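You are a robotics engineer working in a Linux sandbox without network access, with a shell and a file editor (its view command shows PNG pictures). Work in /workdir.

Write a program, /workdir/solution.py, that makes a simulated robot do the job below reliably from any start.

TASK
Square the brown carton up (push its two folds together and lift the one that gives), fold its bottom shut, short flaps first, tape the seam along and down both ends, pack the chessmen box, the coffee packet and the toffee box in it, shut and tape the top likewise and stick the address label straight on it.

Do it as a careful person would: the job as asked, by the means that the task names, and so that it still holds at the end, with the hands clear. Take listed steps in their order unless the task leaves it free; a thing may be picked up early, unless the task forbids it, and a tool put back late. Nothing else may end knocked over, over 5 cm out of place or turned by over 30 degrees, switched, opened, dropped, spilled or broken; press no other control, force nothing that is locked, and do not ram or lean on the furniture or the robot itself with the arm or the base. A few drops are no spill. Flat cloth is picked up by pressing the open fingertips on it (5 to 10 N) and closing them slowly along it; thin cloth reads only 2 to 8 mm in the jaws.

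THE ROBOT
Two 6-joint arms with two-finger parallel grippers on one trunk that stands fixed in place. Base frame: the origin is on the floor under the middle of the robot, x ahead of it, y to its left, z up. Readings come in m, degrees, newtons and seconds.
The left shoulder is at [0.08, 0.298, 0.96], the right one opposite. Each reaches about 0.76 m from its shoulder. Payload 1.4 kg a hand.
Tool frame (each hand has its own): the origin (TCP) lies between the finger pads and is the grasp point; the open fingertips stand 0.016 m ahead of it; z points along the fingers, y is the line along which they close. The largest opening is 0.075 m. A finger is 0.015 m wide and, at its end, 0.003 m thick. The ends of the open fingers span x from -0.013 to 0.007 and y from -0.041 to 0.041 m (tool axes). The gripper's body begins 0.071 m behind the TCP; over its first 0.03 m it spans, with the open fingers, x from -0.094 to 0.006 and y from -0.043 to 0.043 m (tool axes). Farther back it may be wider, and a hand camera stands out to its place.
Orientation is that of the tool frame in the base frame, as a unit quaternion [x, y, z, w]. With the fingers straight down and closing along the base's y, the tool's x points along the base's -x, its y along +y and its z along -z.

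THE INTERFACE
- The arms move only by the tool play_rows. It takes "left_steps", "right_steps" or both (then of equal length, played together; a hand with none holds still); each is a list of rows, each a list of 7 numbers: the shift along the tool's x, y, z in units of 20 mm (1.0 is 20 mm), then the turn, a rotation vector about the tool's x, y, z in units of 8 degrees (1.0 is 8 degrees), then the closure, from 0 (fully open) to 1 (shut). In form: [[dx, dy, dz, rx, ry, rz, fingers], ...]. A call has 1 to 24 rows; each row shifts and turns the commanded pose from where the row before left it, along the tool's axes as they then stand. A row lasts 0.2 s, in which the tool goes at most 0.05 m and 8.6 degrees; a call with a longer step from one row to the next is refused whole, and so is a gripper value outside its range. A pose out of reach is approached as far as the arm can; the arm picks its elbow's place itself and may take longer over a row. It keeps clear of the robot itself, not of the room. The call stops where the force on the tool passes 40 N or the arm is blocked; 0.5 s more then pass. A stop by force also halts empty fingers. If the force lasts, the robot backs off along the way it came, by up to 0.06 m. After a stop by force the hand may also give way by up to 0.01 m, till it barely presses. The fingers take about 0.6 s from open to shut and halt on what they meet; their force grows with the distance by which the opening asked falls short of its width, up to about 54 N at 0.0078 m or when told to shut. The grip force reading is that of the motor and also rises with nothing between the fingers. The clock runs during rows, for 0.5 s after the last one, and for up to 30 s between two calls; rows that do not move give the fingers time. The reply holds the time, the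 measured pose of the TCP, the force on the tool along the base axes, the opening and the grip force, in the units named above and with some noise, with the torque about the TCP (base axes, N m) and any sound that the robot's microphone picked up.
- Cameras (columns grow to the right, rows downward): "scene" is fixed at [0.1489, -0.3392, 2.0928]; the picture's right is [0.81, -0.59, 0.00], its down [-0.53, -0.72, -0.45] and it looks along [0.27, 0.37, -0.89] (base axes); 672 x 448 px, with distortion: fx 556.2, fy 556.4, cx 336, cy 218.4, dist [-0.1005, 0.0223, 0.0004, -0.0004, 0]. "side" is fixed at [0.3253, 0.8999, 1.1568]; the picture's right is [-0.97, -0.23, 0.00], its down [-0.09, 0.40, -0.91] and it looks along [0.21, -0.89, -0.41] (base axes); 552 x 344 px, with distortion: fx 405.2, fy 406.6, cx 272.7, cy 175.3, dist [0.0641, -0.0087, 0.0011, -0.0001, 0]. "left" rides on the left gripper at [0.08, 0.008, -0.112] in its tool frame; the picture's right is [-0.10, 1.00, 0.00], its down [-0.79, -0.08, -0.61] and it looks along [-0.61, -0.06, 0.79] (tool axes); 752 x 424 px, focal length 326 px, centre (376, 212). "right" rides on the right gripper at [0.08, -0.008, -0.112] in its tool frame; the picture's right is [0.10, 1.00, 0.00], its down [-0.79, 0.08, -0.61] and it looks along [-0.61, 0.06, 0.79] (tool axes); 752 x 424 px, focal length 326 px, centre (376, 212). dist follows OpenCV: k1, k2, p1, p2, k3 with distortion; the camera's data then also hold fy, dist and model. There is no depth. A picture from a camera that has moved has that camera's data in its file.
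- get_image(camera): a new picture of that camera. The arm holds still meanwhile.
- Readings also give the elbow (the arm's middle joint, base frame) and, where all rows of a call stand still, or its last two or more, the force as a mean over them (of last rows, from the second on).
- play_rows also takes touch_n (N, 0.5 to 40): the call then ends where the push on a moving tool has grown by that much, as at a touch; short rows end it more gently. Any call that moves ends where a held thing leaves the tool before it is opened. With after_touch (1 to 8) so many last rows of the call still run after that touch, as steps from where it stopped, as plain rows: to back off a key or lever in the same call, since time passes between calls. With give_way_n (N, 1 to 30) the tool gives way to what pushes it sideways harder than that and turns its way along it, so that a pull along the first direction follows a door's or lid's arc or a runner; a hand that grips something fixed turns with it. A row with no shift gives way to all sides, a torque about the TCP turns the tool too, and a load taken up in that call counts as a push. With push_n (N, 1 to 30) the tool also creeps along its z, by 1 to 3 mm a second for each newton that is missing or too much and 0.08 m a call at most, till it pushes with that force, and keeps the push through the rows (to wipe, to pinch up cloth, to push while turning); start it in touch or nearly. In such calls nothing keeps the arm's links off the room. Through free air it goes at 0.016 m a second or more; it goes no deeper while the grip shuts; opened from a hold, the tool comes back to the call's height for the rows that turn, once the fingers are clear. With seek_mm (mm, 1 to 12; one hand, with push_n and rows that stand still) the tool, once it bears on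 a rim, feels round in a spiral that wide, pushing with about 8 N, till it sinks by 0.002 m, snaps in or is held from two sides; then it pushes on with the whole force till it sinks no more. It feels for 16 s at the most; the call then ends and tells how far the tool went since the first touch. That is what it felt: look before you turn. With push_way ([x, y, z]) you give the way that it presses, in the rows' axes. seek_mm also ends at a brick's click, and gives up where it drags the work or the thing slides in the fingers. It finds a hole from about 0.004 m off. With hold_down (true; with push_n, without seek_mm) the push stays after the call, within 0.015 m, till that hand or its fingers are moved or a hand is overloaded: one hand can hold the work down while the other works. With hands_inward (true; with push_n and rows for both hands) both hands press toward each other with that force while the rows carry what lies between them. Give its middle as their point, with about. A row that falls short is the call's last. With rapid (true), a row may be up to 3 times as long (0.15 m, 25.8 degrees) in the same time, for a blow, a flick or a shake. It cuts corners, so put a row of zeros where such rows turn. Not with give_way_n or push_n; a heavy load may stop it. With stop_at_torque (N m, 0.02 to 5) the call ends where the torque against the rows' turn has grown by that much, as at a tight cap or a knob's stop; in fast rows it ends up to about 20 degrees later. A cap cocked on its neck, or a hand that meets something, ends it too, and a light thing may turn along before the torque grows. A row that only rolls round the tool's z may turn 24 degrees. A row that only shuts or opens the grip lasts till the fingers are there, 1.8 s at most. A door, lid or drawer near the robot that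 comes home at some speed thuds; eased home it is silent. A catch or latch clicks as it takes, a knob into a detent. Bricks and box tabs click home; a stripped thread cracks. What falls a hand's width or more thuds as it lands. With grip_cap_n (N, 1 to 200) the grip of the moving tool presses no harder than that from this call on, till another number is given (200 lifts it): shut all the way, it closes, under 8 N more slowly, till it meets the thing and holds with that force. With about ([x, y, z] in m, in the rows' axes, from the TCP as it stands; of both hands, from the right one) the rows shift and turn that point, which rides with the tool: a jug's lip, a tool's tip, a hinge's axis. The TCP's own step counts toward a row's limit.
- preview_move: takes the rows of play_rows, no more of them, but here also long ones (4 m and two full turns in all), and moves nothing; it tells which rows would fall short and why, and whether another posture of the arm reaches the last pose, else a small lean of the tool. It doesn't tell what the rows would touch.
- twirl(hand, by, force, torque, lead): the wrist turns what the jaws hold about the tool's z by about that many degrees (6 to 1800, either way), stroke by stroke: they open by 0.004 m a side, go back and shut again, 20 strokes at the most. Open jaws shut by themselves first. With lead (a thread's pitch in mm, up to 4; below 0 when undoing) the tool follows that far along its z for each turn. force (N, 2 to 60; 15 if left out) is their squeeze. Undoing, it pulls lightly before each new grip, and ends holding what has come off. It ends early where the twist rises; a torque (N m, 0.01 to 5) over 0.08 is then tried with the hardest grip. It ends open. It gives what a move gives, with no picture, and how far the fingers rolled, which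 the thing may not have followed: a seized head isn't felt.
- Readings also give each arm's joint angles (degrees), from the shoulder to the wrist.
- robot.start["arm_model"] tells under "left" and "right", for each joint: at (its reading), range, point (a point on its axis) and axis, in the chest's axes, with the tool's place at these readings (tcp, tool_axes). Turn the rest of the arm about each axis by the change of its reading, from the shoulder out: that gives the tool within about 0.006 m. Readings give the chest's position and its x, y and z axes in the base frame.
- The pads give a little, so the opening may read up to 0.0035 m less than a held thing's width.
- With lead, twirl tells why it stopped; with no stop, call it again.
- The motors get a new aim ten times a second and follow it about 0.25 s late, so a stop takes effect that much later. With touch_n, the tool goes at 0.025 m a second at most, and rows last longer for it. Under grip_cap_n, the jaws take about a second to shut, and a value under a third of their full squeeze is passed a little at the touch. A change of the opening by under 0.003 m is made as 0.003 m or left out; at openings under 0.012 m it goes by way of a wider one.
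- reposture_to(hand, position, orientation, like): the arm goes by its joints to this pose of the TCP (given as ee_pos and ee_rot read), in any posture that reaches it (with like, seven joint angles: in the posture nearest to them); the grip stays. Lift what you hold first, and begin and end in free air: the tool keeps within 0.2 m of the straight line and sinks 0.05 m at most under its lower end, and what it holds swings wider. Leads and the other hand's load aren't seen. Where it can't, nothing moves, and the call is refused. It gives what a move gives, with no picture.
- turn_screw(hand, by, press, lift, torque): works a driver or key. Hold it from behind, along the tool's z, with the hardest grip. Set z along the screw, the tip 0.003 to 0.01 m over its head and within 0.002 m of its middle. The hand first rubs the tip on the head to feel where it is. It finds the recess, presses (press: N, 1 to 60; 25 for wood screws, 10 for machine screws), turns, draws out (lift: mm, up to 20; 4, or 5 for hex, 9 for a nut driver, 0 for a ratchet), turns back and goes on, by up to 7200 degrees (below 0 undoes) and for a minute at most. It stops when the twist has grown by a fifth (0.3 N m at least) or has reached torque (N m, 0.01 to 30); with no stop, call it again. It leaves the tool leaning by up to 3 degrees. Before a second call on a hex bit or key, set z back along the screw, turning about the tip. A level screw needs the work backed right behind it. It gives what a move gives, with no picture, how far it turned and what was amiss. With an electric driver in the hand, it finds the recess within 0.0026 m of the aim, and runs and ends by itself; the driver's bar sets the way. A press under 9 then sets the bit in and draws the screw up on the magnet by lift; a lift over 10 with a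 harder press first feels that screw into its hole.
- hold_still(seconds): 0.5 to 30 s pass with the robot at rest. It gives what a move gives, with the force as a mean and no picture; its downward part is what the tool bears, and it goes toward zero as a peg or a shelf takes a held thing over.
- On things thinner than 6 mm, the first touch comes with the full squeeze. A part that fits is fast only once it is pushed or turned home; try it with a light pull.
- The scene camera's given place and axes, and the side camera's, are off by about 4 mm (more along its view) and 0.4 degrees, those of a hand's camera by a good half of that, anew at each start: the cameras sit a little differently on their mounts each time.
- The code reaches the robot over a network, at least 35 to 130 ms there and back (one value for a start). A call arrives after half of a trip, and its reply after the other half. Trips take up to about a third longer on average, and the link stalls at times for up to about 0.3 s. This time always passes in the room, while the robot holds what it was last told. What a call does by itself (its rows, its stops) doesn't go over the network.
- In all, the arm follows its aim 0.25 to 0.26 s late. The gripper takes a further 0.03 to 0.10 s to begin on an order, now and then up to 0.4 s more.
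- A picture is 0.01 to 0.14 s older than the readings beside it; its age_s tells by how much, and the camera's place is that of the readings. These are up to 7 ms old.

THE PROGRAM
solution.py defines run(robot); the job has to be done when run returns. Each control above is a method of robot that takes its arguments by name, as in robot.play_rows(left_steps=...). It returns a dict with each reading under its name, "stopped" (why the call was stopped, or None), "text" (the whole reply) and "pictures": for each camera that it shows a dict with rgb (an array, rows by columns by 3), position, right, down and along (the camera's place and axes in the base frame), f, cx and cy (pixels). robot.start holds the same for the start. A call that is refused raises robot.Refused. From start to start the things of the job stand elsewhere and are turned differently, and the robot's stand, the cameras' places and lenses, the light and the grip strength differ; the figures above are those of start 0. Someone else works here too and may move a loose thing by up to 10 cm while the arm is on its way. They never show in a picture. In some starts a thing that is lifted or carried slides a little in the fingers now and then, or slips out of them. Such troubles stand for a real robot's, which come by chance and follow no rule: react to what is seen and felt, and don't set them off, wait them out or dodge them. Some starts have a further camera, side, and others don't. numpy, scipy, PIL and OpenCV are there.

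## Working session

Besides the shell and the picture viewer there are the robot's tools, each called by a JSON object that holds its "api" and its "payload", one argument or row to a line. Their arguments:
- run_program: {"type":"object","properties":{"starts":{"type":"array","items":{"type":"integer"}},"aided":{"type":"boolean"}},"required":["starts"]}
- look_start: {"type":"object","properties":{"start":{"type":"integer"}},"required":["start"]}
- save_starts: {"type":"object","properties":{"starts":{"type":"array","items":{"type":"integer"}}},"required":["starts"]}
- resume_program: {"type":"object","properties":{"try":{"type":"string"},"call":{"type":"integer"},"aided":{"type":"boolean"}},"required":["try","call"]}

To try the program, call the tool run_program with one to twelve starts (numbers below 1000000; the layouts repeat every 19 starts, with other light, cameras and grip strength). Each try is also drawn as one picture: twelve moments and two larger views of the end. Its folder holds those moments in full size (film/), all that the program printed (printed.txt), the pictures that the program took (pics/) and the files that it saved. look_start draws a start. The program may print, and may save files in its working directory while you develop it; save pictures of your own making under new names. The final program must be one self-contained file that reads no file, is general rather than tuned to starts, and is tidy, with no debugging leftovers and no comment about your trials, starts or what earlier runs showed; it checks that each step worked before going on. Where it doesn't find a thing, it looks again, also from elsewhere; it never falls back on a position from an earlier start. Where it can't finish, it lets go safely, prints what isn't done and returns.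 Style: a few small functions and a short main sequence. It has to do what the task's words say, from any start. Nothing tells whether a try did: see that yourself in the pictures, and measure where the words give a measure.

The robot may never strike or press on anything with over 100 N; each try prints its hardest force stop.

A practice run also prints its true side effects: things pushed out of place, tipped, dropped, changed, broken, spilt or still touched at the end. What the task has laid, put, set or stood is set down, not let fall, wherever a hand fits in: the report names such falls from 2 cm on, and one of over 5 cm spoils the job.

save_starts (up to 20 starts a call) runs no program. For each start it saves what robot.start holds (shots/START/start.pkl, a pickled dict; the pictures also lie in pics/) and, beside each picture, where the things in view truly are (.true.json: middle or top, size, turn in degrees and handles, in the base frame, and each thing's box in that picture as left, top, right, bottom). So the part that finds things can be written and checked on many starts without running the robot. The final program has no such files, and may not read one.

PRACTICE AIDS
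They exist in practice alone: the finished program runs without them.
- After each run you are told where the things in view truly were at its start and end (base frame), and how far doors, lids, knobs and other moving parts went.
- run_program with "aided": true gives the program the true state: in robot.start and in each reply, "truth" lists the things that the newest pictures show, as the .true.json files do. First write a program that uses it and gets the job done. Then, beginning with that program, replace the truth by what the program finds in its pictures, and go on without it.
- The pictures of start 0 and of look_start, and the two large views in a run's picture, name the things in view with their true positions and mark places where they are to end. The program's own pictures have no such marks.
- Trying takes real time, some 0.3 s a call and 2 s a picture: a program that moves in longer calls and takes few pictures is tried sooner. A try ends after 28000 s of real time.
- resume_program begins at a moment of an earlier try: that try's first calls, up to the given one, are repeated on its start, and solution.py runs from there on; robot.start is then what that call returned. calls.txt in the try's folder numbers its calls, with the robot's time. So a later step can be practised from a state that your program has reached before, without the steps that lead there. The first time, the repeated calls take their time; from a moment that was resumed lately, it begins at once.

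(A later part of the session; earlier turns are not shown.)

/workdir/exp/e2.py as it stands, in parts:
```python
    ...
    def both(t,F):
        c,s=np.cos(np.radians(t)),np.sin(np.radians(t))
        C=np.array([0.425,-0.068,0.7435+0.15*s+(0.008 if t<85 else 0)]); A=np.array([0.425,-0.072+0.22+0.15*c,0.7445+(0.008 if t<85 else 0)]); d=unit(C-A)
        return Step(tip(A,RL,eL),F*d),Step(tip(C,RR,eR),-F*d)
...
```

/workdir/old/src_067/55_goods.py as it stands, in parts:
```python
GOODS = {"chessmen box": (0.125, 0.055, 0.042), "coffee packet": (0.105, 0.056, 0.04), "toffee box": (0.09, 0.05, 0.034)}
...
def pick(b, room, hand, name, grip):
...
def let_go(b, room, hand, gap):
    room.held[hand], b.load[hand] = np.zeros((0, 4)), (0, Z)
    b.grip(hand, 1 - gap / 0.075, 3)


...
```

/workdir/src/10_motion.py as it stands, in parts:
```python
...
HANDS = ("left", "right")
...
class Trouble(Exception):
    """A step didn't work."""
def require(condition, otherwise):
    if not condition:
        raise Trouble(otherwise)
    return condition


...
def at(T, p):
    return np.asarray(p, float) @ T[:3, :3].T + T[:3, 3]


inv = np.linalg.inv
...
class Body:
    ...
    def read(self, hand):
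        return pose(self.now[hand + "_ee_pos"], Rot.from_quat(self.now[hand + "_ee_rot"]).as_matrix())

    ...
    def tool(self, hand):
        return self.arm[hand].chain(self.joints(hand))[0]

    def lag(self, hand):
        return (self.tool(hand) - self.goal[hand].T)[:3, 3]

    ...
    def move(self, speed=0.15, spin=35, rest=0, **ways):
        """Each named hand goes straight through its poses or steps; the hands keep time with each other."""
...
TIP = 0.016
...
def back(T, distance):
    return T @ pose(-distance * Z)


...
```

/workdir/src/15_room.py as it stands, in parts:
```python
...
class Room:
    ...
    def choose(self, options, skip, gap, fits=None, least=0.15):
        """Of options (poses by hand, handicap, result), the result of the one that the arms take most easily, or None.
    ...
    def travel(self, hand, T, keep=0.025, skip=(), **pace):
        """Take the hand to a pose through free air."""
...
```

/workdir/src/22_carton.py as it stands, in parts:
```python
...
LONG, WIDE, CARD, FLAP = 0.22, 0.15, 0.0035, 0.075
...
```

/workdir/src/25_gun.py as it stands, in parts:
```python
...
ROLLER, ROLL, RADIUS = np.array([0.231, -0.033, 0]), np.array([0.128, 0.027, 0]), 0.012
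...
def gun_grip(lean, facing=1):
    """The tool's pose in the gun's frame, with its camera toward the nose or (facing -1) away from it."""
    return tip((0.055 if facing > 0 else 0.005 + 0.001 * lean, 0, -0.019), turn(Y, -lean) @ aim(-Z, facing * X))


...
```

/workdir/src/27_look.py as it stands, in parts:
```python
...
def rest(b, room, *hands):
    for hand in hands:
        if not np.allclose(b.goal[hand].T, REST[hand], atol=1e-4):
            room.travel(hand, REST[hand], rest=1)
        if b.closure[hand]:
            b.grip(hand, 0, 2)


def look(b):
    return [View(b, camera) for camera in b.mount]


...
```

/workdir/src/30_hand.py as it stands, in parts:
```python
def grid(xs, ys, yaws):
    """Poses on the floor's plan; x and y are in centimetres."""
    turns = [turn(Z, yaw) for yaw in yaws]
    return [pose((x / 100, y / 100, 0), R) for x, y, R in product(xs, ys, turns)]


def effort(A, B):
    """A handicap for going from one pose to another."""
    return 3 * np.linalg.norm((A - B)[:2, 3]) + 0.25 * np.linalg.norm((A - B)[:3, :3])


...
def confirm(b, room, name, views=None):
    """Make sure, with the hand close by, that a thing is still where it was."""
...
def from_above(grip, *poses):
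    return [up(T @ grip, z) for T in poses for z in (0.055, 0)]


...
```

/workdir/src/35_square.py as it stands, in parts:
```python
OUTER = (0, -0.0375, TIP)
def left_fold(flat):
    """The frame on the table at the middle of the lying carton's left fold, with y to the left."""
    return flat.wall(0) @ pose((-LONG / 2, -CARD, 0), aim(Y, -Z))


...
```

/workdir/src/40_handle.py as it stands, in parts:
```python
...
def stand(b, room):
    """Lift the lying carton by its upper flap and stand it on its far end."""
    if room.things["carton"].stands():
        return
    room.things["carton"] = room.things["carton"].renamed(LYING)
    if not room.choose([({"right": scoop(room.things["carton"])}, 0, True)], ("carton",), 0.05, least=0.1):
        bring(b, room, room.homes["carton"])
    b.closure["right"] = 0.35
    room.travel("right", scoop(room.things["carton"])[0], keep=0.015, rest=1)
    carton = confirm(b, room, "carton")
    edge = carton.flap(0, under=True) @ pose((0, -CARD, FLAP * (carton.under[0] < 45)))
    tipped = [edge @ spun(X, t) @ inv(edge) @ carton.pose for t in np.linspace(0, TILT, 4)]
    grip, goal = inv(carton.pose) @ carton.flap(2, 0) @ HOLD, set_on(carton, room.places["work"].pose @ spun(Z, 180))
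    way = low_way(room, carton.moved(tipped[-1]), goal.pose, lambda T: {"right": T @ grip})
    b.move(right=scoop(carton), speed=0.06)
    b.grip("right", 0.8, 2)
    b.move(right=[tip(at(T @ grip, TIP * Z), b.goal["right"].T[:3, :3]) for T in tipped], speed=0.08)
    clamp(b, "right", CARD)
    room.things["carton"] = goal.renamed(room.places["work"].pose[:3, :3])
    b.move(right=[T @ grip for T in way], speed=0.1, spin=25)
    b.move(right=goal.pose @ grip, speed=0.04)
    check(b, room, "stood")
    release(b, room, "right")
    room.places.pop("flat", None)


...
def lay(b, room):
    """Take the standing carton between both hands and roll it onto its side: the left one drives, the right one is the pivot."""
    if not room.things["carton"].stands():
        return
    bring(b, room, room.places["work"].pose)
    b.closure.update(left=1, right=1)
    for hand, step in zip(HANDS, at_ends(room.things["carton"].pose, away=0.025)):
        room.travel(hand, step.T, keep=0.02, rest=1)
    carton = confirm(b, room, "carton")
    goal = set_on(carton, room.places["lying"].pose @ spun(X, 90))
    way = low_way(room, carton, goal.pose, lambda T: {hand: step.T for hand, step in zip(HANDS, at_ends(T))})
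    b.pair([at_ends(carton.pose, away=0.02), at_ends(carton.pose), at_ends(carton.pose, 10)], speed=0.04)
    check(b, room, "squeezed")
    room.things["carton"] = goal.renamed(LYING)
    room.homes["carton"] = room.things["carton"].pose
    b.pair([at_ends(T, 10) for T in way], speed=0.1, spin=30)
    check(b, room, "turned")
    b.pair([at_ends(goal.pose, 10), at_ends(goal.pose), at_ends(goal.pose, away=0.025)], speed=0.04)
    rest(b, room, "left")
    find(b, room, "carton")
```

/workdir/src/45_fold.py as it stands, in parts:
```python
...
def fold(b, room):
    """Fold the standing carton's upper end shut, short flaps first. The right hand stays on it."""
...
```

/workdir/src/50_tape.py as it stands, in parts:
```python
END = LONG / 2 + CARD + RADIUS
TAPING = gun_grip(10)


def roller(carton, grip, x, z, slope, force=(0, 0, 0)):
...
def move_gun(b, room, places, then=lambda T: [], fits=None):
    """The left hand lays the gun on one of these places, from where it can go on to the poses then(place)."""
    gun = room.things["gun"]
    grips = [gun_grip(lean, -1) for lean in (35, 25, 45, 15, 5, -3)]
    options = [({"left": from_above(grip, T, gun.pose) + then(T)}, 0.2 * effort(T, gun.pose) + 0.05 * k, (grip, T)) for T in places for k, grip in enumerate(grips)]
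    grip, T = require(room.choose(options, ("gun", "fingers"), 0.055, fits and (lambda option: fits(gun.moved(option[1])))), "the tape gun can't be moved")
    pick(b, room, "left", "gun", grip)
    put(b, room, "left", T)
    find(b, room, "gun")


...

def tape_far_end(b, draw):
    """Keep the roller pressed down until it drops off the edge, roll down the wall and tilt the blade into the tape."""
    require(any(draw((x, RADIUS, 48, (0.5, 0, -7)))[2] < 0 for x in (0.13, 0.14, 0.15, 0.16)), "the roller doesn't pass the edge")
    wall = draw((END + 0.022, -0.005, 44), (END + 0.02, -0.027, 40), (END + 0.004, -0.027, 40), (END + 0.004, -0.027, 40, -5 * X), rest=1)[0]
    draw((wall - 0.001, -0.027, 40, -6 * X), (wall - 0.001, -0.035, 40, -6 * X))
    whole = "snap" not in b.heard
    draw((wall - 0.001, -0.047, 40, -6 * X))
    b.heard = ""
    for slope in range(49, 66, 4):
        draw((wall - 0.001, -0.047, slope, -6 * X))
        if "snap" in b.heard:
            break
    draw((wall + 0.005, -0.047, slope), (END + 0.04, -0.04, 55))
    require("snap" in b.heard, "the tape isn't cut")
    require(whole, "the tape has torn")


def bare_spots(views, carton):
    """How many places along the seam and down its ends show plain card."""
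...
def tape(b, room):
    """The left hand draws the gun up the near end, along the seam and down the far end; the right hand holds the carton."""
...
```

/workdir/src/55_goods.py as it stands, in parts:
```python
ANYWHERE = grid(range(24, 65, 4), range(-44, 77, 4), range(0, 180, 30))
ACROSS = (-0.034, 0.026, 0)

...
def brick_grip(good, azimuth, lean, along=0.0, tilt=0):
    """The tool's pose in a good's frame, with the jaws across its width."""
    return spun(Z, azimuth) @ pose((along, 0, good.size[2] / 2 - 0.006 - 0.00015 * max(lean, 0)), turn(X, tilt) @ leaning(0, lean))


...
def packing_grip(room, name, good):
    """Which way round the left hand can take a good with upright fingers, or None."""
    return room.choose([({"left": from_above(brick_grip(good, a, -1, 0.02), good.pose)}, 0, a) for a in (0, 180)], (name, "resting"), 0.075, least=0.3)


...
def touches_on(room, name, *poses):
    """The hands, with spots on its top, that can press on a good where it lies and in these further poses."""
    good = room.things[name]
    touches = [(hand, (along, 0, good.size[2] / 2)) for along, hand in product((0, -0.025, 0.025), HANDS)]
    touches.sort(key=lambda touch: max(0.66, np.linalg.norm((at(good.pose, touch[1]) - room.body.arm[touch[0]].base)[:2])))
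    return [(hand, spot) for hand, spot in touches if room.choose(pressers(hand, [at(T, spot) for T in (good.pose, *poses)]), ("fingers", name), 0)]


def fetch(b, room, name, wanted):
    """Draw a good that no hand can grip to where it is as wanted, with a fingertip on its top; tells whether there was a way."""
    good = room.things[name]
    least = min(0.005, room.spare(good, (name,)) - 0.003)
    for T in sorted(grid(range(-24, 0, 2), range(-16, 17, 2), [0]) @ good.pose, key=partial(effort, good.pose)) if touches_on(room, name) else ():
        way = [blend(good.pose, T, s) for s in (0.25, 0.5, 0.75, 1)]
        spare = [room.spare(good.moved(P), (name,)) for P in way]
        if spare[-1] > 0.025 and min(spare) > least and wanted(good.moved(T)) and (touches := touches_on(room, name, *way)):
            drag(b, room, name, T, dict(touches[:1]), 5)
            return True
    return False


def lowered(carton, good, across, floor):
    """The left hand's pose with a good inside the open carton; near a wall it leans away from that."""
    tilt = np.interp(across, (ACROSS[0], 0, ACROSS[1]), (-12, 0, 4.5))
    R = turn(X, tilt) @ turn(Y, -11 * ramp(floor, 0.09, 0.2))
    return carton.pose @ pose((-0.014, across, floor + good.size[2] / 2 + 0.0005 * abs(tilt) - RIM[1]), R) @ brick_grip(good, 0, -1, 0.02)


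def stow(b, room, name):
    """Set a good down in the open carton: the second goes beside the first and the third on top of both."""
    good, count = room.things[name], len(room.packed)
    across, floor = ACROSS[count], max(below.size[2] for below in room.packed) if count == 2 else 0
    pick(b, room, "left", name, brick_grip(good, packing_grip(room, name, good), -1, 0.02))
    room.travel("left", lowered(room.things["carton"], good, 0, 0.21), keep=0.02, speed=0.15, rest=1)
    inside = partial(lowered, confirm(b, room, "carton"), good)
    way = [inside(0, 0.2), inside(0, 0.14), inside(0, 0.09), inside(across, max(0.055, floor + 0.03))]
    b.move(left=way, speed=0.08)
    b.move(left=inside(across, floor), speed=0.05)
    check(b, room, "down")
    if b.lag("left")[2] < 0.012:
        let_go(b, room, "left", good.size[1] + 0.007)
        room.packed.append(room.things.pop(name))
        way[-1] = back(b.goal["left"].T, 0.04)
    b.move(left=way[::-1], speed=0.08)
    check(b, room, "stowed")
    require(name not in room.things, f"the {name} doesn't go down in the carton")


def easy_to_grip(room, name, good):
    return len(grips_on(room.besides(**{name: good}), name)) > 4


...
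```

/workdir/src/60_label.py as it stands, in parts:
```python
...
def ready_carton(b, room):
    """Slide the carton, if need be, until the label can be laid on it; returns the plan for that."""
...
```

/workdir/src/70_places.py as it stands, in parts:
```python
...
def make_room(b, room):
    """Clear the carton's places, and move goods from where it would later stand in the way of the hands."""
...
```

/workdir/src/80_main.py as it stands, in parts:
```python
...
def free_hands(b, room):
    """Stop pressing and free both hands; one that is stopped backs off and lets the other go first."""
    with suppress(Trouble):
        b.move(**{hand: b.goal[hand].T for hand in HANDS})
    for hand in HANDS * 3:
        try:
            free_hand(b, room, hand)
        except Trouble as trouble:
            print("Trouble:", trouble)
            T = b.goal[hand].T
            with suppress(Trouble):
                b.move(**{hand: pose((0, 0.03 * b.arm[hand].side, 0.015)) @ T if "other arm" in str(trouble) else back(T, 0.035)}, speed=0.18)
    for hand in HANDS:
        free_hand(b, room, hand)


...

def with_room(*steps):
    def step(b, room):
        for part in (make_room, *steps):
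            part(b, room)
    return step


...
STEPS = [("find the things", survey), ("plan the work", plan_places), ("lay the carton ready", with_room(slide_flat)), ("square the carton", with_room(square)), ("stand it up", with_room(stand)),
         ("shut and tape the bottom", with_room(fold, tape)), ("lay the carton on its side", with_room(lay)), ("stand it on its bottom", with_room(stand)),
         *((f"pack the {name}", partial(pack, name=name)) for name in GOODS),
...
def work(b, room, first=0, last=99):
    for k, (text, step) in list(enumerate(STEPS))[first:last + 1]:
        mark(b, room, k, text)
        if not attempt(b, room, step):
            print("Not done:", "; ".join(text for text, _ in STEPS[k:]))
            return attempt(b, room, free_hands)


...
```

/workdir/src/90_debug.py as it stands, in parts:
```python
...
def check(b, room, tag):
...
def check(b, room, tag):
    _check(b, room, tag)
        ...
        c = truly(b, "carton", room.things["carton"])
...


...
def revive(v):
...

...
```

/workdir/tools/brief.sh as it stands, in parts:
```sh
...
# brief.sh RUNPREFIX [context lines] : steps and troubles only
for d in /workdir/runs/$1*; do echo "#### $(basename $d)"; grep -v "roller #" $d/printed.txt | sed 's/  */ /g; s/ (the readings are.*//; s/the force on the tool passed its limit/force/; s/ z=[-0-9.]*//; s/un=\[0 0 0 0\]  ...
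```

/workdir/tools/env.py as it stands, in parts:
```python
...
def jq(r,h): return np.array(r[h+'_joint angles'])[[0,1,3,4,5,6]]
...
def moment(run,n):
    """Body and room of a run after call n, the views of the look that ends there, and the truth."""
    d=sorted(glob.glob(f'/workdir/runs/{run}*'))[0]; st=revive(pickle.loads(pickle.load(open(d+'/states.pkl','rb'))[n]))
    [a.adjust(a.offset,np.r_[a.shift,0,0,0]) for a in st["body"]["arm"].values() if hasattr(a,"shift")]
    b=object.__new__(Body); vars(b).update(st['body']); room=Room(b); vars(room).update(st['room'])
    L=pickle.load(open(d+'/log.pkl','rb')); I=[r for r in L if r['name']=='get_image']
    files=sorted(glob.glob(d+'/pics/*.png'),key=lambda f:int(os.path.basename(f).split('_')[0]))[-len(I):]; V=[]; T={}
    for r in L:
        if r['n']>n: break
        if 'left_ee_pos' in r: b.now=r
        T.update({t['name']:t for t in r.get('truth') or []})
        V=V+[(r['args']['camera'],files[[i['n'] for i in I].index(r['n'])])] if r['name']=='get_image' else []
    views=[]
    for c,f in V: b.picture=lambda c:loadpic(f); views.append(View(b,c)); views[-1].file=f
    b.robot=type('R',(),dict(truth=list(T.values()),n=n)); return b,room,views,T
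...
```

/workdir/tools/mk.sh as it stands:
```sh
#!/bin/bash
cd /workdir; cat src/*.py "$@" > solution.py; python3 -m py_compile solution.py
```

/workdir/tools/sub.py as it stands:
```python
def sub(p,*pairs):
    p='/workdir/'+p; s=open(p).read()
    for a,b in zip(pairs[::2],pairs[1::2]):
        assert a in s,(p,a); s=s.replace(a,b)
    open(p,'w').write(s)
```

```bash
cd /workdir; cat tools/res.py; cat src/90_debug.py | sed -n 95,173p; cat > /tmp/e.py <<'E'
exec(open('/workdir/tools/sub.py').read())
sub('src/50_tape.py','''    gun = room.things["gun"]
    grips = [gun_grip(lean, -1) for lean in (35, 25, 45, 15, 5, -3)]
    options = [({"left": from_above(grip, T, gun.pose) + then(T)}, 0.2 * effort(T, gun.pose) + 0.05 * k, (grip, T)) for T in places for k, grip in enumerate(grips)]
''','''    def grips_at(gun):
        return [grip for grip in CARRYING if room.choose([({"left": from_above(grip, gun.pose)}, 0, True)], ("gun", "fingers"), 0.055)]

    if not grips_at(room.things["gun"]):
        fetch(b, room, "gun", lambda gun: len(grips_at(gun)) > 1)
    gun = room.things["gun"]
    options = [({"left": from_above(grip, T, gun.pose) + then(T)}, 0.2 * effort(T, gun.pose) + 0.05 * k, (grip, T)) for k, grip in enumerate(grips_at(gun)) for T in places]
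''','TAPING = gun_grip(10)\n','TAPING = gun_grip(10)\nCARRYING = [gun_grip(lean, -1) for lean in (35, 25, 45, 15, 5, -3)] + [gun_grip(lean) for lean in (10, 20, 0)]\n')
sub('src/55_goods.py','ACROSS = (-0.034, 0.026, 0)','ACROSS = (-0.034, 0.029, -0.003)',
'''can press on a good where it lies and in these further poses."""
    good = room.things[name]
    touches = [(hand, (along, 0, good.size[2] / 2)) for along, hand in product((0, -0.025, 0.025), HANDS)]
''','''can press on a good or the gun where it lies and in these further poses."""
    good = room.things[name]
    middle = good.size[2] / 2 * Z if name in GOODS else ROLL + 0.027 * Z
    touches = [(hand, middle + along * X) for along, hand in product((0, -0.025, 0.025), HANDS)]
''','"""Draw a good that no hand','"""Draw a thing that no hand','grid(range(-24, 0, 2), range(-16, 17, 2), [0])','grid(range(-24, 13, 2), range(-16, 17, 2), [0])',
'dict(touches[:1]), 5)','dict(touches[:1]), 5 if name in GOODS else 10)')
s=open('/workdir/src/55_goods.py').read()
a=s.index('def stow('); z=s.index('def easy_to_grip')
s=s[:a]+'''def stow(b, room, name):
    """Set a good down in the open carton: the second goes beside the first and the third on top of both."""
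    good, count = room.things[name], len(room.packed)
    floor = max(below.size[2] for below in room.packed) if count == 2 else 0
    pick(b, room, "left", name, brick_grip(good, packing_grip(room, name, good), -1, 0.02))
    room.travel("left", lowered(room.things["carton"], good, 0, 0.21), keep=0.02, speed=0.15, rest=1)
    inside, over = partial(lowered, confirm(b, room, "carton"), good), max(0.055, floor + 0.03)
    way = [inside(0, 0.2), inside(0, 0.14), inside(0, 0.09)]
    b.move(left=way, speed=0.08)
    for across in (ACROSS[count], ACROSS[count] + 0.006):
        b.move(left=[inside(across, over), inside(across, floor)], speed=0.05)
        check(b, room, "down")
        if b.lag("left")[2] < 0.012:
            let_go(b, room, "left", good.size[1] + 0.007)
            room.packed.append(room.things.pop(name))
            return b.move(left=[back(b.goal["left"].T, 0.04), *way[::-1]], speed=0.08)
        b.move(left=inside(across, over), speed=0.08)
    b.move(left=way[::-1], speed=0.08)
    raise Trouble(f"the {name} doesn't go down in the carton")


'''+s[z:]
open('/workdir/src/55_goods.py','w').write(s)
E
python3 /tmp/e.py; tools/mk.sh; grep -n "^== 5\|^== 12" runs/089_start11[78]/printed.txt
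```

```text
"""res.py TRY:K[:LAST] ... [extra.py]: solution that resumes at step K of whichever of these tries it is started in. K may be cCALL,STEP."""
import sys,pickle,glob,subprocess
out=[]; extra=[a for a in sys.argv[1:] if a.endswith('.py')]
for a in sys.argv[1:]:
    if a in extra: continue
    t,k,*last=a.split(':'); d=glob.glob(f'/workdir/runs/{t}')[0]
    if k[0]=='c':
        n,k=(k[1:].split(',')+['0'])[:2]; st=pickle.loads(pickle.load(open(d+'/states.pkl','rb'))[int(n)]); st['k']=int(k)
    else: st=pickle.load(open(f'{d}/state{k}.pkl','rb'))
    r=[r for r in pickle.load(open(d+'/log.pkl','rb')) if r['n']<=st['n'] and 'left_ee_pos' in r][-1]
    out.append((r['time'],pickle.dumps(st),int(last[0]) if last else 99)); print(t,'call',st['n'],r['time'])
open('/tmp/state.py','w').write(f'\nSTATES={out!r}\n')
subprocess.run(['/workdir/tools/mk.sh','/tmp/state.py',*extra])
            b.picture(k)


class Logged:
    """Counts and records the calls."""

    def __init__(self, robot, first=0):
        self.robot, self.start, self.Refused, self.n, self.log, self.truth = robot, robot.start, robot.Refused, first, [], None
        self.states = {}

    def __getattr__(self, name):
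        def call(**k):
            self.states[self.n] = pickle.dumps(snapshot(*self.owner, None))
            r = getattr(self.robot, name)(**k)
            self.n += 1
            self.truth = (self.truth or []) * (name == "get_image") + (r.get("truth") or [])
            self.log.append(dict(n=self.n, name=name, args={a: v for a, v in k.items() if "steps" not in a}, **{a: v for a, v in r.items() if a not in ("pictures", "text")}))
            return r
        return call


def plain(v):
    if isinstance(v, (Thing, Carton, Step, Arm)):
        return ("object", type(v).__name__, plain(vars(v)))
    return {k: plain(x) for k, x in v.items()} if isinstance(v, dict) else type(v)(map(plain, v)) if isinstance(v, (list, tuple)) else v


def revive(v):
    if isinstance(v, tuple) and len(v) == 3 and isinstance(v[0], str) and v[0] == "object":
        o = object.__new__(globals()[v[1]])
        vars(o).update(revive(v[2]))
        return o
    return {k: revive(x) for k, x in v.items()} if isinstance(v, dict) else type(v)(map(revive, v)) if isinstance(v, (list, tuple)) else v


def snapshot(b, room, k):
    s = plain(dict(k=k, n=b.robot.n, body={a: v for a, v in vars(b).items() if a not in ("robot", "now")}, room={a: v for a, v in vars(room).items() if a != "body"}))
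    try:
        pickle.dumps(s)
        return s
    except Exception as e:
        print("no snapshot", e)


def mark(b, room, k, text):
    print(f"== {k} {text} #{getattr(b.robot, 'n', 0)} t={b.now['time']:.0f} cpu={time.process_time():.0f}")
    if not hasattr(b, "dry"):
        pickle.dump(snapshot(b, room, k), open(f"state{k}.pkl", "wb"))


final_run = run


def run(robot):
    state, last = None, 99
    if "STATES" in globals():
        now = robot.start if "time" in robot.start else robot.hold_still(seconds=0.5)
        _, raw, last = min(STATES, key=lambda s: abs(s[0] - now["time"]))
        state = revive(pickle.loads(raw))
        state["n"] += now is not robot.start
    robot = Logged(robot, state["n"] if state else 0)
    if state:
        b = object.__new__(Body)
        vars(b).update({"clamped": {}, "astray": set(), **state["body"]}, robot=robot, now=now)
    else:
        b = Body(robot)
    room = Room(b)
    vars(room).update(state["room"] if state else {})
    robot.owner = b, room
    try:
        if "test" in globals():
            test(b, room)
        else:
            work(b, room, state["k"] if state else 0, last)
    except Exception:
        print("".join(l[:150] + "\n" for l in traceback.format_exc().split("\n") if "~~" not in l and "^^" not in l))
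    pickle.dump(robot.log, open("log.pkl", "wb"))
    pickle.dump({**robot.states, robot.n: pickle.dumps(snapshot(b, room, None))}, open("states.pkl", "wb"))
    print(" " * 3000)
runs/089_start117/printed.txt:55:== 5 shut and tape the bottom #163 t=343 cpu=40
runs/089_start118/printed.txt:42:== 5 shut and tape the bottom #188 t=380 cpu=48
runs/089_start118/printed.txt:175:== 12 stick the label on #588 t=1095 cpu=79
```

```bash
cd /workdir; cat src/45_fold.py | grep -v "# dbg"; grep -n "sealed" src/*.py | cut -c1-140
```

```text
def pusher(carton, side, fold, along, R, finger=0.0, out=0.058):
    """A fingertip that pushes on the outside of a flap; R is in the carton's axes."""
    flap = carton.flap(side, fold)
    T = tip(at(flap, (along, -CARD - 0.003, out)), carton.pose[:3, :3] @ R, (0.002, finger, TIP - 0.002))
    return Step(T, (6, 4)[side % 2] * ramp(fold, -1, 10) * flap[:3, 1])


def on_far_flap(carton, fold):
    R = leaning(0, np.interp(fold, (0, 90, 170), (0, 15, 30)), np.interp(fold, (30, 90), (-28, -8)))
    return pusher(carton, 1, fold, np.interp(fold, (32, 52, 90), (-0.053, -0.04, -0.005)), R)


def on_left_flap(carton, fold):
    return pusher(carton, 2, fold, 0.075, leaning(-90, np.interp(fold, (-20, 20), (40, 50))))


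def astride(carton, fold):
    """The right hand, open around its long flap, with the inner finger on the near short flap."""
    return pusher(carton, 3, fold, 0.065, HOLD[:3, :3], out=0.05)


def holder(carton, along, aside=-0.005):
    """The right hand's pose with a fingertip on each shut flap."""
    return carton.pose @ tip((along, aside, TOP), leaning(52, 59), (0.007, 0, TIP))


def bracing(step, push, axis):
    """A step of the hand that holds the carton, with most of the other hand's push along an axis taken up."""
    return Step(step.T, step.wrench[:3] - 0.75 * (push.wrench[:3] @ axis) * axis)


def fold_far(b, room):
    """The left hand starts the far short flap in its jaws and then creases it so far in that it stays level."""
    c = room.things["carton"]
    upright, aside = c.flap(0, 0) @ HOLD, c.flap(0, -12) @ HOLD
    folds = np.linspace(8, (165 if c.under[0] < 45 else 156) + 8 * (c.over[1] > 60), 17)
    if c.over[1] < 25:
        way = [c.flap(1, a) @ on_flap(-0.005, 0.053, 38, 1) for a in np.linspace(c.over[1], 57, 6)]
        b.closure["left"] = 0.3
        room.travel("left", back(way[0], 0.05), keep=0.02)
        b.move(left=way[0], speed=0.08)
        clamp(b, "left", CARD)
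        b.move(left=way, right=[blend(upright, aside, s) for s in np.linspace(0, 1, 6)], spin=25)
        b.wait(4)
        c.over[1] = 30
        b.move(left=way[3], right=upright)
        b.grip("left", 0.6, 2)
        b.move(left=back(way[3], 0.05), speed=0.1)
    b.closure["left"] = 1
    way = [on_far_flap(c, a) for a in folds]
    room.travel("left", way[0].T, keep=0.02)
    c.over[1] = 88
    held = [bracing(Step(blend(upright, aside, ramp(a, 80, 120))), push, c.pose[:3, 0]) for a, push in zip(folds, way)]
    for part in (slice(9), slice(9, None)):
        b.move(left=way[part], right=held[part], speed=0.07)
        check(b, room, "flap 1")
        if (b.lag("left") - b.lag("right")) @ c.pose[:3, 0] > 0.02:
            c.over[1] = 16
            b.move(left=way[0].T, right=upright, speed=0.07)
            raise Trouble("the far short flap jams")
    b.wait(10)
    b.move(left=[way[-3].T, way[-6].T, back(way[-7].T, 0.1)], right=[aside, upright], speed=0.1)


def fold_near(b, room):
    """The left hand creases the near short flap; the right one holds it down until the left long flap lies over it."""
    c = room.things["carton"]
    way = [pusher(c, 3, a, -0.025, leaning(-90, np.interp(a, (30, 90), (45, 27)), np.interp(a, (30, 90), (0, -20)))) for a in range(-20, 101, 10)]
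    room.travel("left", up(way[0].T, 0.03), keep=0.02)
    c.over[3] = 55
    b.move(left=way, speed=0.07)
    check(b, room, "flap 3")
    b.move(left=back(way[-3].T, 0.1))
    way = [on_left_flap(c, a) for a in range(-20, 91, 10)]
    room.travel("left", way[0].T, keep=0.02)
    b.closure["right"] = 0.63
    b.move(right=c.flap(0, 0) @ pose(0.012 * Y) @ HOLD, speed=0.03)
    b.move(right=[up(astride(c, 20).T, 0.01), astride(c, 20).T, astride(c, 40).T] + [astride(c, a) for a in range(60, 101, 10)], speed=0.08)
    check(b, room, "astride")
    held = [bracing(astride(c, 100), push, c.pose[:3, 1]) for push in way]
    b.move(left=way[:9], right=held[:9], speed=0.07)
    check(b, room, "started")
    if (b.lag("left") - b.lag("right")) @ c.pose[:3, 1] > 0.028:
        b.move(left=way[0], right=held[0], speed=0.07)
        raise Trouble("the long flap catches on a short one")
    c.over[2:] = 50, 80
    b.move(left=way[9:], right=held[9:], speed=0.07)
    check(b, room, "flap 2")
    b.move(left=[s.T for s in way[:4:-1]], speed=0.1)


def fold_long(b, room):
    """The left hand presses its long flap down, the right one folds the other and then holds both."""
    c = room.things["carton"]
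    way = [pusher(c, 2, a, -0.085, leaning(-95, 55)).T for a in range(30, 91, 15)]
    b.closure["left"] = 1
    room.travel("left", way[0], keep=0.01)
    c.over[1:] = 90
    b.move(left=way + [Step(way[-1], -15 * Z)], speed=0.1)
    check(b, room, "again")
    if c.over[0] < 15:
        way = [c.flap(0, a) @ on_flap(-0.055, 0.053, -58, -1) for a in range(0, 51, 10)]
        b.move(right=[c.flap(0, 0) @ pose(0.012 * Y * (b.closure["right"] < 1)) @ HOLD, way[0]], speed=0.08)
        clamp(b, "right", CARD)
        b.move(right=way, spin=25)
        c.over[0] = 26
        b.move(right=way[3])
        b.grip("right", 0.6, 2)
        b.move(right=pose(0.04 * c.flap(0, 30)[:3, 2]) @ way[3])
    way = [pusher(c, 0, a, np.interp(a, (40, 90), (0.06, 0.07)), leaning(np.interp(a, (20, 90), (25, 52)), 57), finger=-0.039) for a in range(0, 91, 15)]
    b.closure["right"] = 0
    room.travel("right", up(way[0].T, 0.03), keep=0.008)
    c.over[0] = 90
    b.move(right=way + [Step(holder(c, 0.04), -18 * Z)], speed=0.07)
    b.move(left=back(b.goal["left"].T, 0.08))
    check(b, room, "shut")


def fold(b, room):
    """Fold the standing carton's upper end shut, short flaps first. The right hand stays on it."""
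    room.sealed = False
    if room.things["carton"].over.max() < 15:
        bring(b, room, room.places["work"].pose)
    if room.things["carton"].over[0] < 15:
        hold(b, room)
    if room.things["carton"].over[2] < 30:
        fold_far(b, room)
        fold_near(b, room)
    fold_long(b, room)
src/15_room.py:97:        self.body, self.packed, self.lost, self.sealed, self.fold_height = body, [], set(), False, 0.0013
src/27_look.py:161:    sprung = [Carton(c.pose, c.angle, c.under, c.over * (0.55, 1, 0.55, 1))] * bool(c.over[2] > 70 and not room.sealed)
src/45_fold.py:123:    room.sealed = False
src/50_tape.py:135:    room.sealed = True
```

```bash
cd /workdir; cat > /tmp/e.py <<'E'
exec(open('/workdir/tools/sub.py').read())
sub('src/45_fold.py','    room.sealed = False\n','')
sub('src/40_handle.py','''stand it on its far end."""
''','''stand it on its far end."""
    room.sealed = False
''')
sub('src/50_tape.py','''    tape_far_end(b, draw)
    b.move(right=[b.goal''','''    tape_far_end(b, draw)
    room.sealed = True
    b.move(right=[b.goal''','''    rest(b, room, "left")
    views = look(b)
    require(bare_spots(views, confirm(b, room, "carton", views)) < 2, "the tape has a gap")
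    room.sealed = True
''','''    rest(b, room, "left")


def seal(b, room):
    """Shut and tape the carton's upper end, and see that the tape has no gap."""
    if not room.sealed:
        fold(b, room)
        tape(b, room)
    views = look(b)
    room.sealed = bare_spots(views, confirm(b, room, "carton", views)) < 2
    require(room.sealed, "the tape has a gap")
''')
sub('src/80_main.py','with_room(fold, tape)','with_room(seal)','''def with_room(*steps):
    def step(b, room):
        for part in (make_room, *steps):
            part(b, room)
    return step''','''def with_room(task):
    def step(b, room):
        make_room(b, room)
        task(b, room)
    return step''')
E
python3 /tmp/e.py; cat > exp/g1.py <<'E'


def test(b, room):
    room.sealed = True
    work(b, room, 5, 6)
E
python3 tools/res.py 089_start117:c260,5 exp/g1.py
```

```text
089_start117 call 260 534.7
```

{"api": "resume_program", "payload": {
  "try": "089_start117",
  "call": 260,
  "aided": true
}}

```text
start 117: the program ran to its end; ended at 612 s after 53 calls; force stops 0; side effects: none; picture: runs/090_start117/film.png
truly, at the start (base frame, m): brown carton middle [0.431, 0.234, 0.742], turned -87.0 degrees; chessmen box middle [0.481, -0.118, 0.761], turned -4.0 degrees; brown carton inside top [0.387, 0.231, 0.818], turned -87.0 degrees; coffee packet middle [0.539, -0.246, 0.76], turned -29.0 degrees; toffee box middle [0.281, -0.108, 0.757], turned 12.0 degrees; address label middle [0.356, -0.275, 0.815], turned -88.0 degrees; brown carton back bottom flap middle [0.35, 0.079, 0.751], turned to 0.0 degrees (shut 90.0, open 0.0); brown carton right bottom flap middle [0.356, 0.044, 0.744], turned to -0.0 degrees (shut 90.0, open 0.0); brown carton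 front bottom flap middle [0.342, 0.229, 0.742], turned to 0.0 degrees (shut 90.0, open 0.0); brown carton left bottom flap middle [0.344, 0.264, 0.748], turned to 0.0 degrees (shut 90.0, open 0.0); brown carton back wall middle [0.439, 0.084, 0.751], turned to 178.0 degrees (shut 90.0, open 0.0); brown carton right wall middle [0.441, 0.049, 0.744], turned to 2.0 degrees (shut 90.0, open 0.0); label feeder middle [0.382, -0.274, 0.777], turned -88.0 degrees; brown carton left wall middle [0.429, 0.269, 0.748], turned to 2.0 degrees (shut 90.0, open 0.0); brown carton back top flap middle [0.528, 0.089, 0.751], turned to 0.0 degrees (shut 90.0, open 0.0); brown carton right top flap middle [0.526, 0.053, 0.744], turned to -0.0 degrees (shut 90.0, open 0.0)
truly, at the end (base frame, m): brown carton middle [0.434, 0.096, 0.895], turned -66.0 degrees; chessmen box middle [0.552, -0.12, 0.761], turned -1.0 degrees; brown carton inside top [0.475, 0.114, 0.819], turned -66.0 degrees; coffee packet middle [0.539, -0.246, 0.76], turned -29.0 degrees; toffee box middle [0.281, -0.108, 0.757], turned 12.0 degrees; address label middle [0.356, -0.275, 0.815], turned -88.0 degrees; brown carton right wall middle [0.482, -0.009, 0.818], turned to 87.4 degrees (shut 90.0, open 0.0); brown carton right bottom flap middle [0.509, 0.045, 0.817], turned to 90.0 degrees (shut 90.0, open 0.0); brown carton right top flap middle [0.405, -0.044, 0.819], turned to 0.0 degrees (shut 90.0, open 0.0); brown carton front bottom flap middle [0.48, 0.117, 0.857], turned to 90.3 degrees (shut 90.0, open 0.0); brown carton back bottom flap middle [0.483, 0.111, 0.78], turned to 90.3 degrees (shut 90.0, open 0.0); brown carton front top flap middle [0.354, 0.059, 0.894], turned to 1.4 degrees (shut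 90.0, open 0.0); brown carton back wall middle [0.437, 0.09, 0.742], turned to 92.6 degrees (shut 90.0, open 0.0); brown carton back top flap middle [0.356, 0.053, 0.743], turned to 1.2 degrees (shut 90.0, open 0.0); brown carton left bottom flap middle [0.448, 0.179, 0.82], turned to 90.0 degrees (shut 90.0, open 0.0); leaflet middle [0.742, 0.051, 0.873], turned -81.0 degrees
truly, parts that move: brown carton back bottom flap turns from 90 (shut) to 0 (open) degrees: 0 at the start, -11.6 to 90.3 on the way, 90.3 at the end; brown carton right bottom flap turns from 90 (shut) to 0 (open) degrees: -0 at the start, -0 to 98.4 on the way, 90 at the end; brown carton front bottom flap turns from 90 (shut) to 0 (open) degrees: 0 at the start, -0.3 to 90.4 on the way, 90.3 at the end; brown carton left bottom flap turns from 90 (shut) to 0 (open) degrees: 0 at the start, 0 to 147.7 on the way, 90 at the end; brown carton back wall turns from 90 (shut) to 0 (open) degrees: 178 at the start, 45 to 178 on the way, 92.6 at the end; brown carton right wall turns from 90 (shut) to 0 (open) degrees: 2 at the start, 2 to 135 on the way, 87.4 at the end; brown carton left wall turns from 90 (shut) to 0 (open) degrees: 2 at the start, 2 to 135 on the way, 87.4 at the end; brown carton back top flap turns from 90 (shut) to 0 (open) degrees: 0 at the start, -5.5 to 4.4 on the way, 1.2 at the end
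```

```bash
cd /workdir; grep -v "see.*\(coffee\|toffee\|chess\|label\)" runs/090_start117/printed.txt | sed 's/  */ /g; s/ z=[-0-9.]*//' | cut -c1-170 | head -30
```

```text
== 5 shut and tape the bottom #260 t=537 cpu=1
 see #264 carton met=0.96/2 [0.422 0.115 0.866] yaw=47.6 a=86 un=[0 0 0 0] ov=[90 90 90 90] err=[12 -5 0] 0.4 a-1
 see #268 gun met=0.90/1 [0.64 0.535 0.769] yaw=-111 err=[11 -9 0] -0.3
 dragged #269 [0.409 0.119 0.866] yaw=47.2 a=87 un=[1 1 2 0] ov=[90 90 90 90] | l [-1 -5 -2] 1d F=[ 6 1 14] o=0.0 
 see #273 gun met=0.91/5 [0.511 0.491 0.769] yaw=-112 err=[12 -7 0] -1.3
 see #279 gun met=0.95/1 [0.512 0.493 0.769] yaw=-112 err=[14 -5 0] -1.0
 gripped #281 | l [0 0 1] 0d F=[1 0 2] o=21.8 
 put #284 | l [0 1 3] 0d F=[-2 -2 -2] o=21.8 
 see #289 gun met=0.95/1 [0.379 0.632 0.769] yaw=-50 err=[14 -4 0] -0.4
 see #292 carton met=0.97/1 [0.422 0.116 0.866] yaw=47.4 a=86 un=[0 0 0 0] ov=[90 90 90 90] err=[13 -3 0] 0.2 a-2
 tape [30 29 29 28 28 28 28 28 28 29 21 18 20 99 99 99]
== 6 lay the carton on its side #292 t=575 cpu=5
 see #299 carton met=0.95/1 [0.421 0.115 0.866] yaw=47.5 a=86 un=[0 0 0 0] ov=[90 90 90 90] err=[12 -4 0] 0.4 a-2
 see #299 gun met=0.90/1 [0.379 0.629 0.769] yaw=-51 err=[15 -6 0] -0.7
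 see #304 carton met=0.85/1 [0.422 0.117 0.866] yaw=46.9 a=85 un=[0 0 0 0] ov=[90 90 90 90] err=[13 -2 0] -0.3 a-2
 low way 0 (0.61, 0.1)
 squeezed #305 [0.417 0.119 0.866] yaw=49.7 a=87 un=[1 1 1 0] ov=[90 90 90 90] | l [-2 -2 2] 1d F=[ 9 9 -1] o=0.0 | r [3 3 5] 1d F=[-8 -9 2] o=0.0 
 turned #307 [0.432 0.095 0.834] yaw=-67.1 a=93 un=[90 90 90 90] ov=[1 0 1 1] | l [ 5 -2 1] 2d F=[-11 9 0] o=0.0 | r [-8 2 -1] 1d F=[ -6 -11 -2] o=0.0 
 see #313 carton met=1.01/1 [0.447 0.088 0.818] yaw=-65.9 a=93 un=[90 90 90 90] ov=[1 0 0 1] err=[12 -5 0] -0.5 a0
 
```

```bash
cd /workdir; cat > /tmp/g.py <<'E'
exec(open('/workdir/tools/env.py').read())
b,room,V,T=moment('089_start118',689); p=ready_carton(b,room); print(p.wiping,len(p.lay))
E
python3 /tmp/g.py; for f in runs/08[89]*/printed.txt; do echo "$(basename $(dirname $f)) $(grep -E '^ *span|\(2, 6\)|\(7, 22\)|miss the|slips off|t open' $f | sed 's/#.*ov=\[[^]]*\]//; s/F=\[[^]]*\]//g; s/o=[0-9.]*//g; s/Trouble: //; s/  */ /g; s/(2, 6) |/A/; s/(7, 22) |.*| r/B/; s/[0-9]*d //g' | tr '\n' ' ' | sed 's/  */ /g')"; done | cut -c10-330
```

```text
100  A l [1 0 4] | r [ 2 10 5] span 0.3614 0.002 B [ 0 15 8] 
102  A l [ -3 -11 4] | r [ 8 17 11] span 0.3419 0.0045 the fingertips miss the folds A l [ -2 -12 4] | r [ 7 16 11] span 0.3415 0.007 the fingertips miss the folds A l [ -2 -12 4] | r [ 7 16 12] span 0.3424 0.0075 the fingertips miss the folds A l [ 0 -3 2] | r [5 7 6] span 0.3612 -0.0003 B [ 9 10 8] 
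103  A l [ 1 -1 4] | r [ 0 10 5] span 0.3595 0.0005 B [-5 64 41] a fingertip slips off its fold A l [1 0 4] | r [-1 10 5] span 0.3605 -0.0011 B [-1 16 8] 
104  A l [-1 -4 1] | r [2 7 4] span 0.3605 0.0015 B [ 5 12 6] 
105  A l [-1 0 3] | r [ 2 10 7] span 0.3618 -0.0023 B [ 2 18 12] 
106  A l [ 0 -2 2] | r [3 9 5] span 0.3598 -0.0004 B [ 2 14 7] 
107  A l [ 0 -5 0] | r [1 5 4] span 0.3614 0.0009 B [ 1 12 9] 
108  A l [0 0 2] | r [0 9 5] span 0.3621 0.0026 B [ 1 15 9] 
109  A l [ 1 -4 3] | r [1 7 4] span 0.3605 0.0 B [ 2 12 6] 
112  A l [ 0 -2 2] | r [1 6 4] span 0.363 -0.0014 B [ 2 14 9] 
113  A l [ 1 -3 1] | r [2 8 6] span 0.361 -0.0018 B [ 3 14 9] 
95  A l [ 2 -4 3] | r [2 6 5] span 0.3613 -0.0019 B [-1 11 8] 
115  A l [ 0 -2 3] | r [2 7 4] span 0.3623 -0.0013 B [ 6 12 8] 
116  A l [-1 -2 3] | r [3 8 5] span 0.3619 -0.0007 B [ 5 14 7] 
117  A l [ 0 -4 1] | r [1 6 4] span 0.3614 0.0001 B [-1 12 6] 
118  A l [ 0 -3 0] | r [2 7 4] span 0.3616 -0.0012 B [ 2 12 6] 
119  A l [ 1 -2 3] | r [ 3 10 7] span 0.3599 -0.0014 B [ 1 15 10] 
120  A l [-1 -4 1] | r [2 5 3] span 0.362 -0.0004 B [ 2 10 5] 
121  A l [ -4 -11 3] | r [ 9 15 12] span 0.343 0.0026 the fingertips miss the folds A l [ -2 -12 1] | r [ 9 16 12] span 0.3418 0.0046 the fingertips miss the folds A l [-1 -3 1] | r [4 7 4] span 0.3615 -0.0003 B [ 9 11 8] 
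128  A l [ 1 -3 3] | r [2 7 4] span 0.362 0.0002 B [ 2 13 6] 
129  A l [-1 -4 1] | r [2 7 5] span 0.3608 0.0019 B [12 62 44] a fingertip slips off its fold A l [ 0 -4 2] | r [2 7 4] span 0.3604 -0.0018 B [ 6 12 6] 
130  A l [ 0 -3 1] | r [2 7 5] span 0.3614 -0.0023 B [ 4 12 8] 
131  A l [ 0 -2 1] | r [1 6 3] span 0.3638 -0.0012 B [ 1 12 4] 
132  A l [ 1 -3 2] | r [2 7 5] span 0.3618 -0.0027 B [ 4 12 7] Traceback (most recent call last):
  File "/tmp/g.py", line 2, in <module>
    b,room,V,T=moment('089_start118',689); p=ready_carton(b,room); print(p.wiping,len(p.lay))
               ~~~~~~^^^^^^^^^^^^^^^^^^^^
  File "<string>", line 112, in moment
IndexError: list index out of range
```

```bash
cd /workdir; python3 - <<'E'
exec(open('/workdir/tools/sub.py').read())
sub('tools/env.py',"if r['name']=='get_image' else []\n    views=[]","if r['name']=='get_image' and files else []\n    views=[]")
E
python3 /tmp/g.py; for r in 089_start121 088_start102; do sed -n '/^== 2/,/^== 4/p' runs/$r/printed.txt | grep -E "see.*carton|drag|span|Trouble|\(2, 6" | sed 's/  */ /g; s/ z=[-0-9.]*//; s/un=.*ov=\[[^]]*\]//' | cut -c1-150 | head -24; done
```

```text
-90 5
 see #81 carton met=0.99/2 [0.364 0.116 0.746] yaw=-43.3 a=2  err=[-1 6 0] -0.1 a-0
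 see #100 carton met=1.03/1 [0.362 0.116 0.747] yaw=-43.8 a=2  err=[-4 6 0] -0.5 a0
 dragged #101 [0.417 0.101 0.747] yaw=-100.3 a=2  | l [ 5 1 -2] 1d F=[-9 0 7] o=0.0 | r [-14 -1 -1] 4d F=[0 1 8] o=0.0 
 see #105 carton met=1.00/5 [0.416 0.107 0.746] yaw=-98.8 a=2  err=[-1 6 -1] -0.1 a-0
 see #113 carton met=1.02/1 [0.415 0.106 0.747] yaw=-99.1 a=3  err=[-2 6 1] -0.4 a1
 see #118 carton met=1.06/1 [0.414 0.107 0.746] yaw=-98.7 a=2  err=[-2 7 0] -0.1 a-0
 (2, 6) #124 [0.416 0.095 0.746] yaw=-98.2 a=2  | l [ -4 -11 3] 3d F=[0 2 0] o=0.0 | r [ 9 15 12] 5d F=[ 0 -2 0] o=75.0 
 span 0.343 0.0026
Trouble: the fingertips miss the folds
 see #131 carton met=1.03/1 [0.414 0.1 0.747] yaw=-99.1 a=3  err=[-2 6 1] -0.4 a1
 see #136 carton met=1.01/1 [0.414 0.1 0.746] yaw=-98.6 a=2  err=[-2 6 0] -0.0 a-0
 (2, 6) #142 [0.416 0.088 0.746] yaw=-98.2 a=2  | l [ -2 -12 1] 3d F=[-5 -1 2] o=0.0 | r [ 9 16 12] 5d F=[ 4 1 -2] o=75.0 
 span 0.3418 0.0046
Trouble: the fingertips miss the folds
 see #149 carton met=0.99/1 [0.413 0.093 0.747] yaw=-98.9 a=3  err=[-2 5 1] -0.4 a1
 see #169 carton met=1.00/1 [0.413 0.095 0.746] yaw=-98.3 a=2  err=[-2 6 0] 0.1 a-0
 (2, 6) #175 [0.416 0.093 0.746] yaw=-98.1 a=2  | l [-1 -3 1] 1d F=[-4 5 5] o=0.0 | r [4 7 4] 2d F=[-5 -6 1] o=75.0 
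 span 0.3615 -0.0003
 see #190 carton met=0.98/5 [0.414 0.108 0.818] yaw=-98.3 a=92  err=[-1 5 0] -0.1 a-0
 see #82 carton met=1.01/2 [0.365 0.113 0.746] yaw=-43.1 a=2  err=[0 4 0] 0.3 a0
 see #104 carton met=1.03/1 [0.364 0.114 0.746] yaw=-43.4 a=2  err=[-1 4 0] -0.0 a-0
 dragged #105 [0.416 0.122 0.747] yaw=-99.9 a=2  | l [ 5 2 -2] 1d F=[-7 -1 5] o=0.0 | r [-15 0 -1] 4d F=[0 0 6] o=0.0 
 see #110 carton met=1.01/5 [0.415 0.126 0.746] yaw=-96.7 a=2  err=[0 4 0] 0.3 a-0
 see #119 carton met=1.01/1 [0.413 0.126 0.747] yaw=-97.3 a=3  err=[-2 4 1] -0.3 a1
 see #125 carton met=1.02/1 [0.414 0.127 0.746] yaw=-96.8 a=2  err=[-1 5 0] 0.2 a0
 (2, 6) #131 [0.415 0.118 0.746] yaw=-96.3 a=2  | l [ -3 -11 4] 3d F=[6 4 0] o=0.0 | r [ 8 17 11] 5d F=[ 4 2 -2] o=74.6 
 span 0.3419 0.0045
Trouble: the fingertips miss the folds
 see #139 carton met=1.00/1 [0.413 0.121 0.747] yaw=-96.6 a=3  err=[-1 4 1] -0.0 a1
 see #145 carton met=1.01/1 [0.413 0.121 0.746] yaw=-96.1 a=2  err=[-1 5 0] 0.4 a-0
 (2, 6) #151 [0.414 0.11 0.746] yaw=-96.2 a=2  | l [ -2 -12 4] 3d F=[-5 0 2] o=0.0 | r [ 7 16 11] 5d F=[ 4 2 -2] o=74.6 
 span 0.3415 0.007
Trouble: the fingertips miss the folds
 see #159 carton met=1.00/1 [0.412 0.114 0.747] yaw=-96.4 a=3  err=[-2 4 1] -0.1 a1
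 see #165 carton met=1.01/1 [0.413 0.115 0.746] yaw=-95.8 a=2  err=[-1 5 0] 0.5 a-0
 (2, 6) #171 [0.413 0.104 0.746] yaw=-95.8 a=2  | l [ -2 -12 4] 3d F=[-6 -2 2] o=0.0 | r [ 7 16 12] 5d F=[-1 -1 -1] o=74.6 
 span 0.3424 0.0075
Trouble: the fingertips miss the folds
 see #179 carton met=1.00/1 [0.412 0.108 0.747] yaw=-96.0 a=3  err=[-2 4 1] -0.2 a1
 see #185 carton met=1.02/1 [0.412 0.108 0.746] yaw=-95.6 a=2  err=[-1 5 0] 0.2 a0
 dragged #186 [0.425 0.118 0.746] yaw=-102.2 a=2  | l [11 6 -3] 3d F=[-2 -1 2] o=0.0 | r [-4 -1 -1] 1d F=[-3 -4 5] o=0.0 
 see #191 carton met=1.02/5 [0.424 0.122 0.746] yaw=-102.3 a=2  err=[-1 4 0] -0.2 a0
 see #201 carton met=1.01/1 [0.424 0.122 0.746] yaw=-101.6 a=2  err=[-1 5 0] 0.5 a-0
```

```bash
cd /workdir; cat > /tmp/g.py <<'E'
exec(open('/workdir/tools/env.py').read())
for run,ns in (('089_start121',[*range(118,125),*range(169,176)]),('089_start116',[])):
  for n in ns:
    b,room,V,T=moment(run,n); F=left_fold(room.things['carton']); 
    st=revive(pickle.loads(pickle.load(open(glob.glob(f'/workdir/runs/{run}*')[0]+'/states.pkl','rb'))[n+1]))['body']['goal']
    o=lambda T:((at(inv(F),at(T,OUTER))+[0,LONG+WIDE,0])*1000).round(1)
    print(n,'tip',o(b.tool('right')),'goal',o(st['right'].T),'F',np.round(b.now['right_ft_force']),'q',jq(b.now,'right').round(), 'left',(at(inv(F),at(b.tool('left'),(0,-0.003,TIP)))*1000).round(1))
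E
python3 /tmp/g.py; sed -n '/#149/,/#169/p' runs/089_start121/printed.txt | cut -c1-120 | grep -v " see "
```

```text
118 tip [ -0.3 -19.5  35.8] goal [  0.  -15.9  -4.2] F [-5. -3.  0.] q [ 22.  34. 108.  22.  67.  33.] left [ 1.7 14.1 28.5]
119 tip [ -0.8 -16.9   2.7] goal [  0.  -15.9   4.1] F [-5. -4. 20.] q [ 22.  39. 109.  16.  66.  34.] left [ 1.  13.4  0.9]
120 tip [ -1.3 -16.3   4.8] goal [  0.  -12.7   8.4] F [ 4.  1. -1.] q [ 22.  38. 109.  17.  66.  33.] left [ 0.8 13.3  0.9]
121 tip [ -0.1 -13.4   8.7] goal [ 0.  -7.9  8.9] F [-0. -1. -2.] q [ 23.  38. 108.  17.  67.  33.] left [ 0.8 13.1  1. ]
122 tip [ 1.3 -8.3 10.5] goal [ 0.  -7.9  7.7] F [-2. -1.  1.] q [ 23.  38. 107.  17.  67.  34.] left [ 0.6 12.3  0.8]
123 tip [ 0.8 -8.4  9.1] goal [0.  0.1 7.7] F [-2. -1.  2.] q [ 23.  38. 107.  17.  67.  34.] left [ 0.6 12.3  0.9]
124 tip [ 7.5 18.2 17.4] goal [0.  0.1 7.7] F [-0. -2.  0.] q [ 25.  39. 105.  15.  64.  36.] left [-2.6 -9.2  3.4]
169 tip [ -0.1 -21.4  36.6] goal [  0.  -15.9  -4.2] F [ 0. -1.  1.] q [ 20.  33. 109.  22.  66.  30.] left [ 3.3 14.  26.4]
170 tip [  1.7 -17.   -0.9] goal [  0.  -15.9   4.1] F [-1. -3.  8.] q [ 21.  39. 110.  16.  66.  30.] left [ 0.2 13.8  1.1]
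171 tip [  0.9 -16.9   2.7] goal [  0.  -12.7   7. ] F [-0.  0. -2.] q [ 21.  38. 110.  17.  66.  31.] left [ 0.2 13.8  1.1]
172 tip [  1.8 -13.5   5.7] goal [ 0.  -7.9  6.9] F [-4. -1.  1.] q [ 21.  38. 109.  17.  66.  31.] left [ 0.2 12.2  1.1]
173 tip [ 1.6 -7.9  7.9] goal [ 0.  -7.9  4.7] F [-2. -2.  1.] q [ 22.  38. 108.  17.  66.  32.] left [ 0.2 11.3  1. ]
174 tip [ 1.3 -7.9  5. ] goal [0.  0.1 4.7] F [-1. -1.  2.] q [ 22.  38. 108.  17.  66.  32.] left [ 0.5 10.2  1.1]
175 tip [3.8 7.8 8.4] goal [ 0.   1.1 17.8] F [-5. -6.  1.] q [ 23.  39. 107.  16.  66.  33.] left [-0.7 -0.8  1. ]
 gripped #155  | r [ 3 -1 -1] 0d F=[-1  0  0] o=52.4 
 put #158  | r [2 1 4] 0d F=[2 0 0] o=52.4 
```

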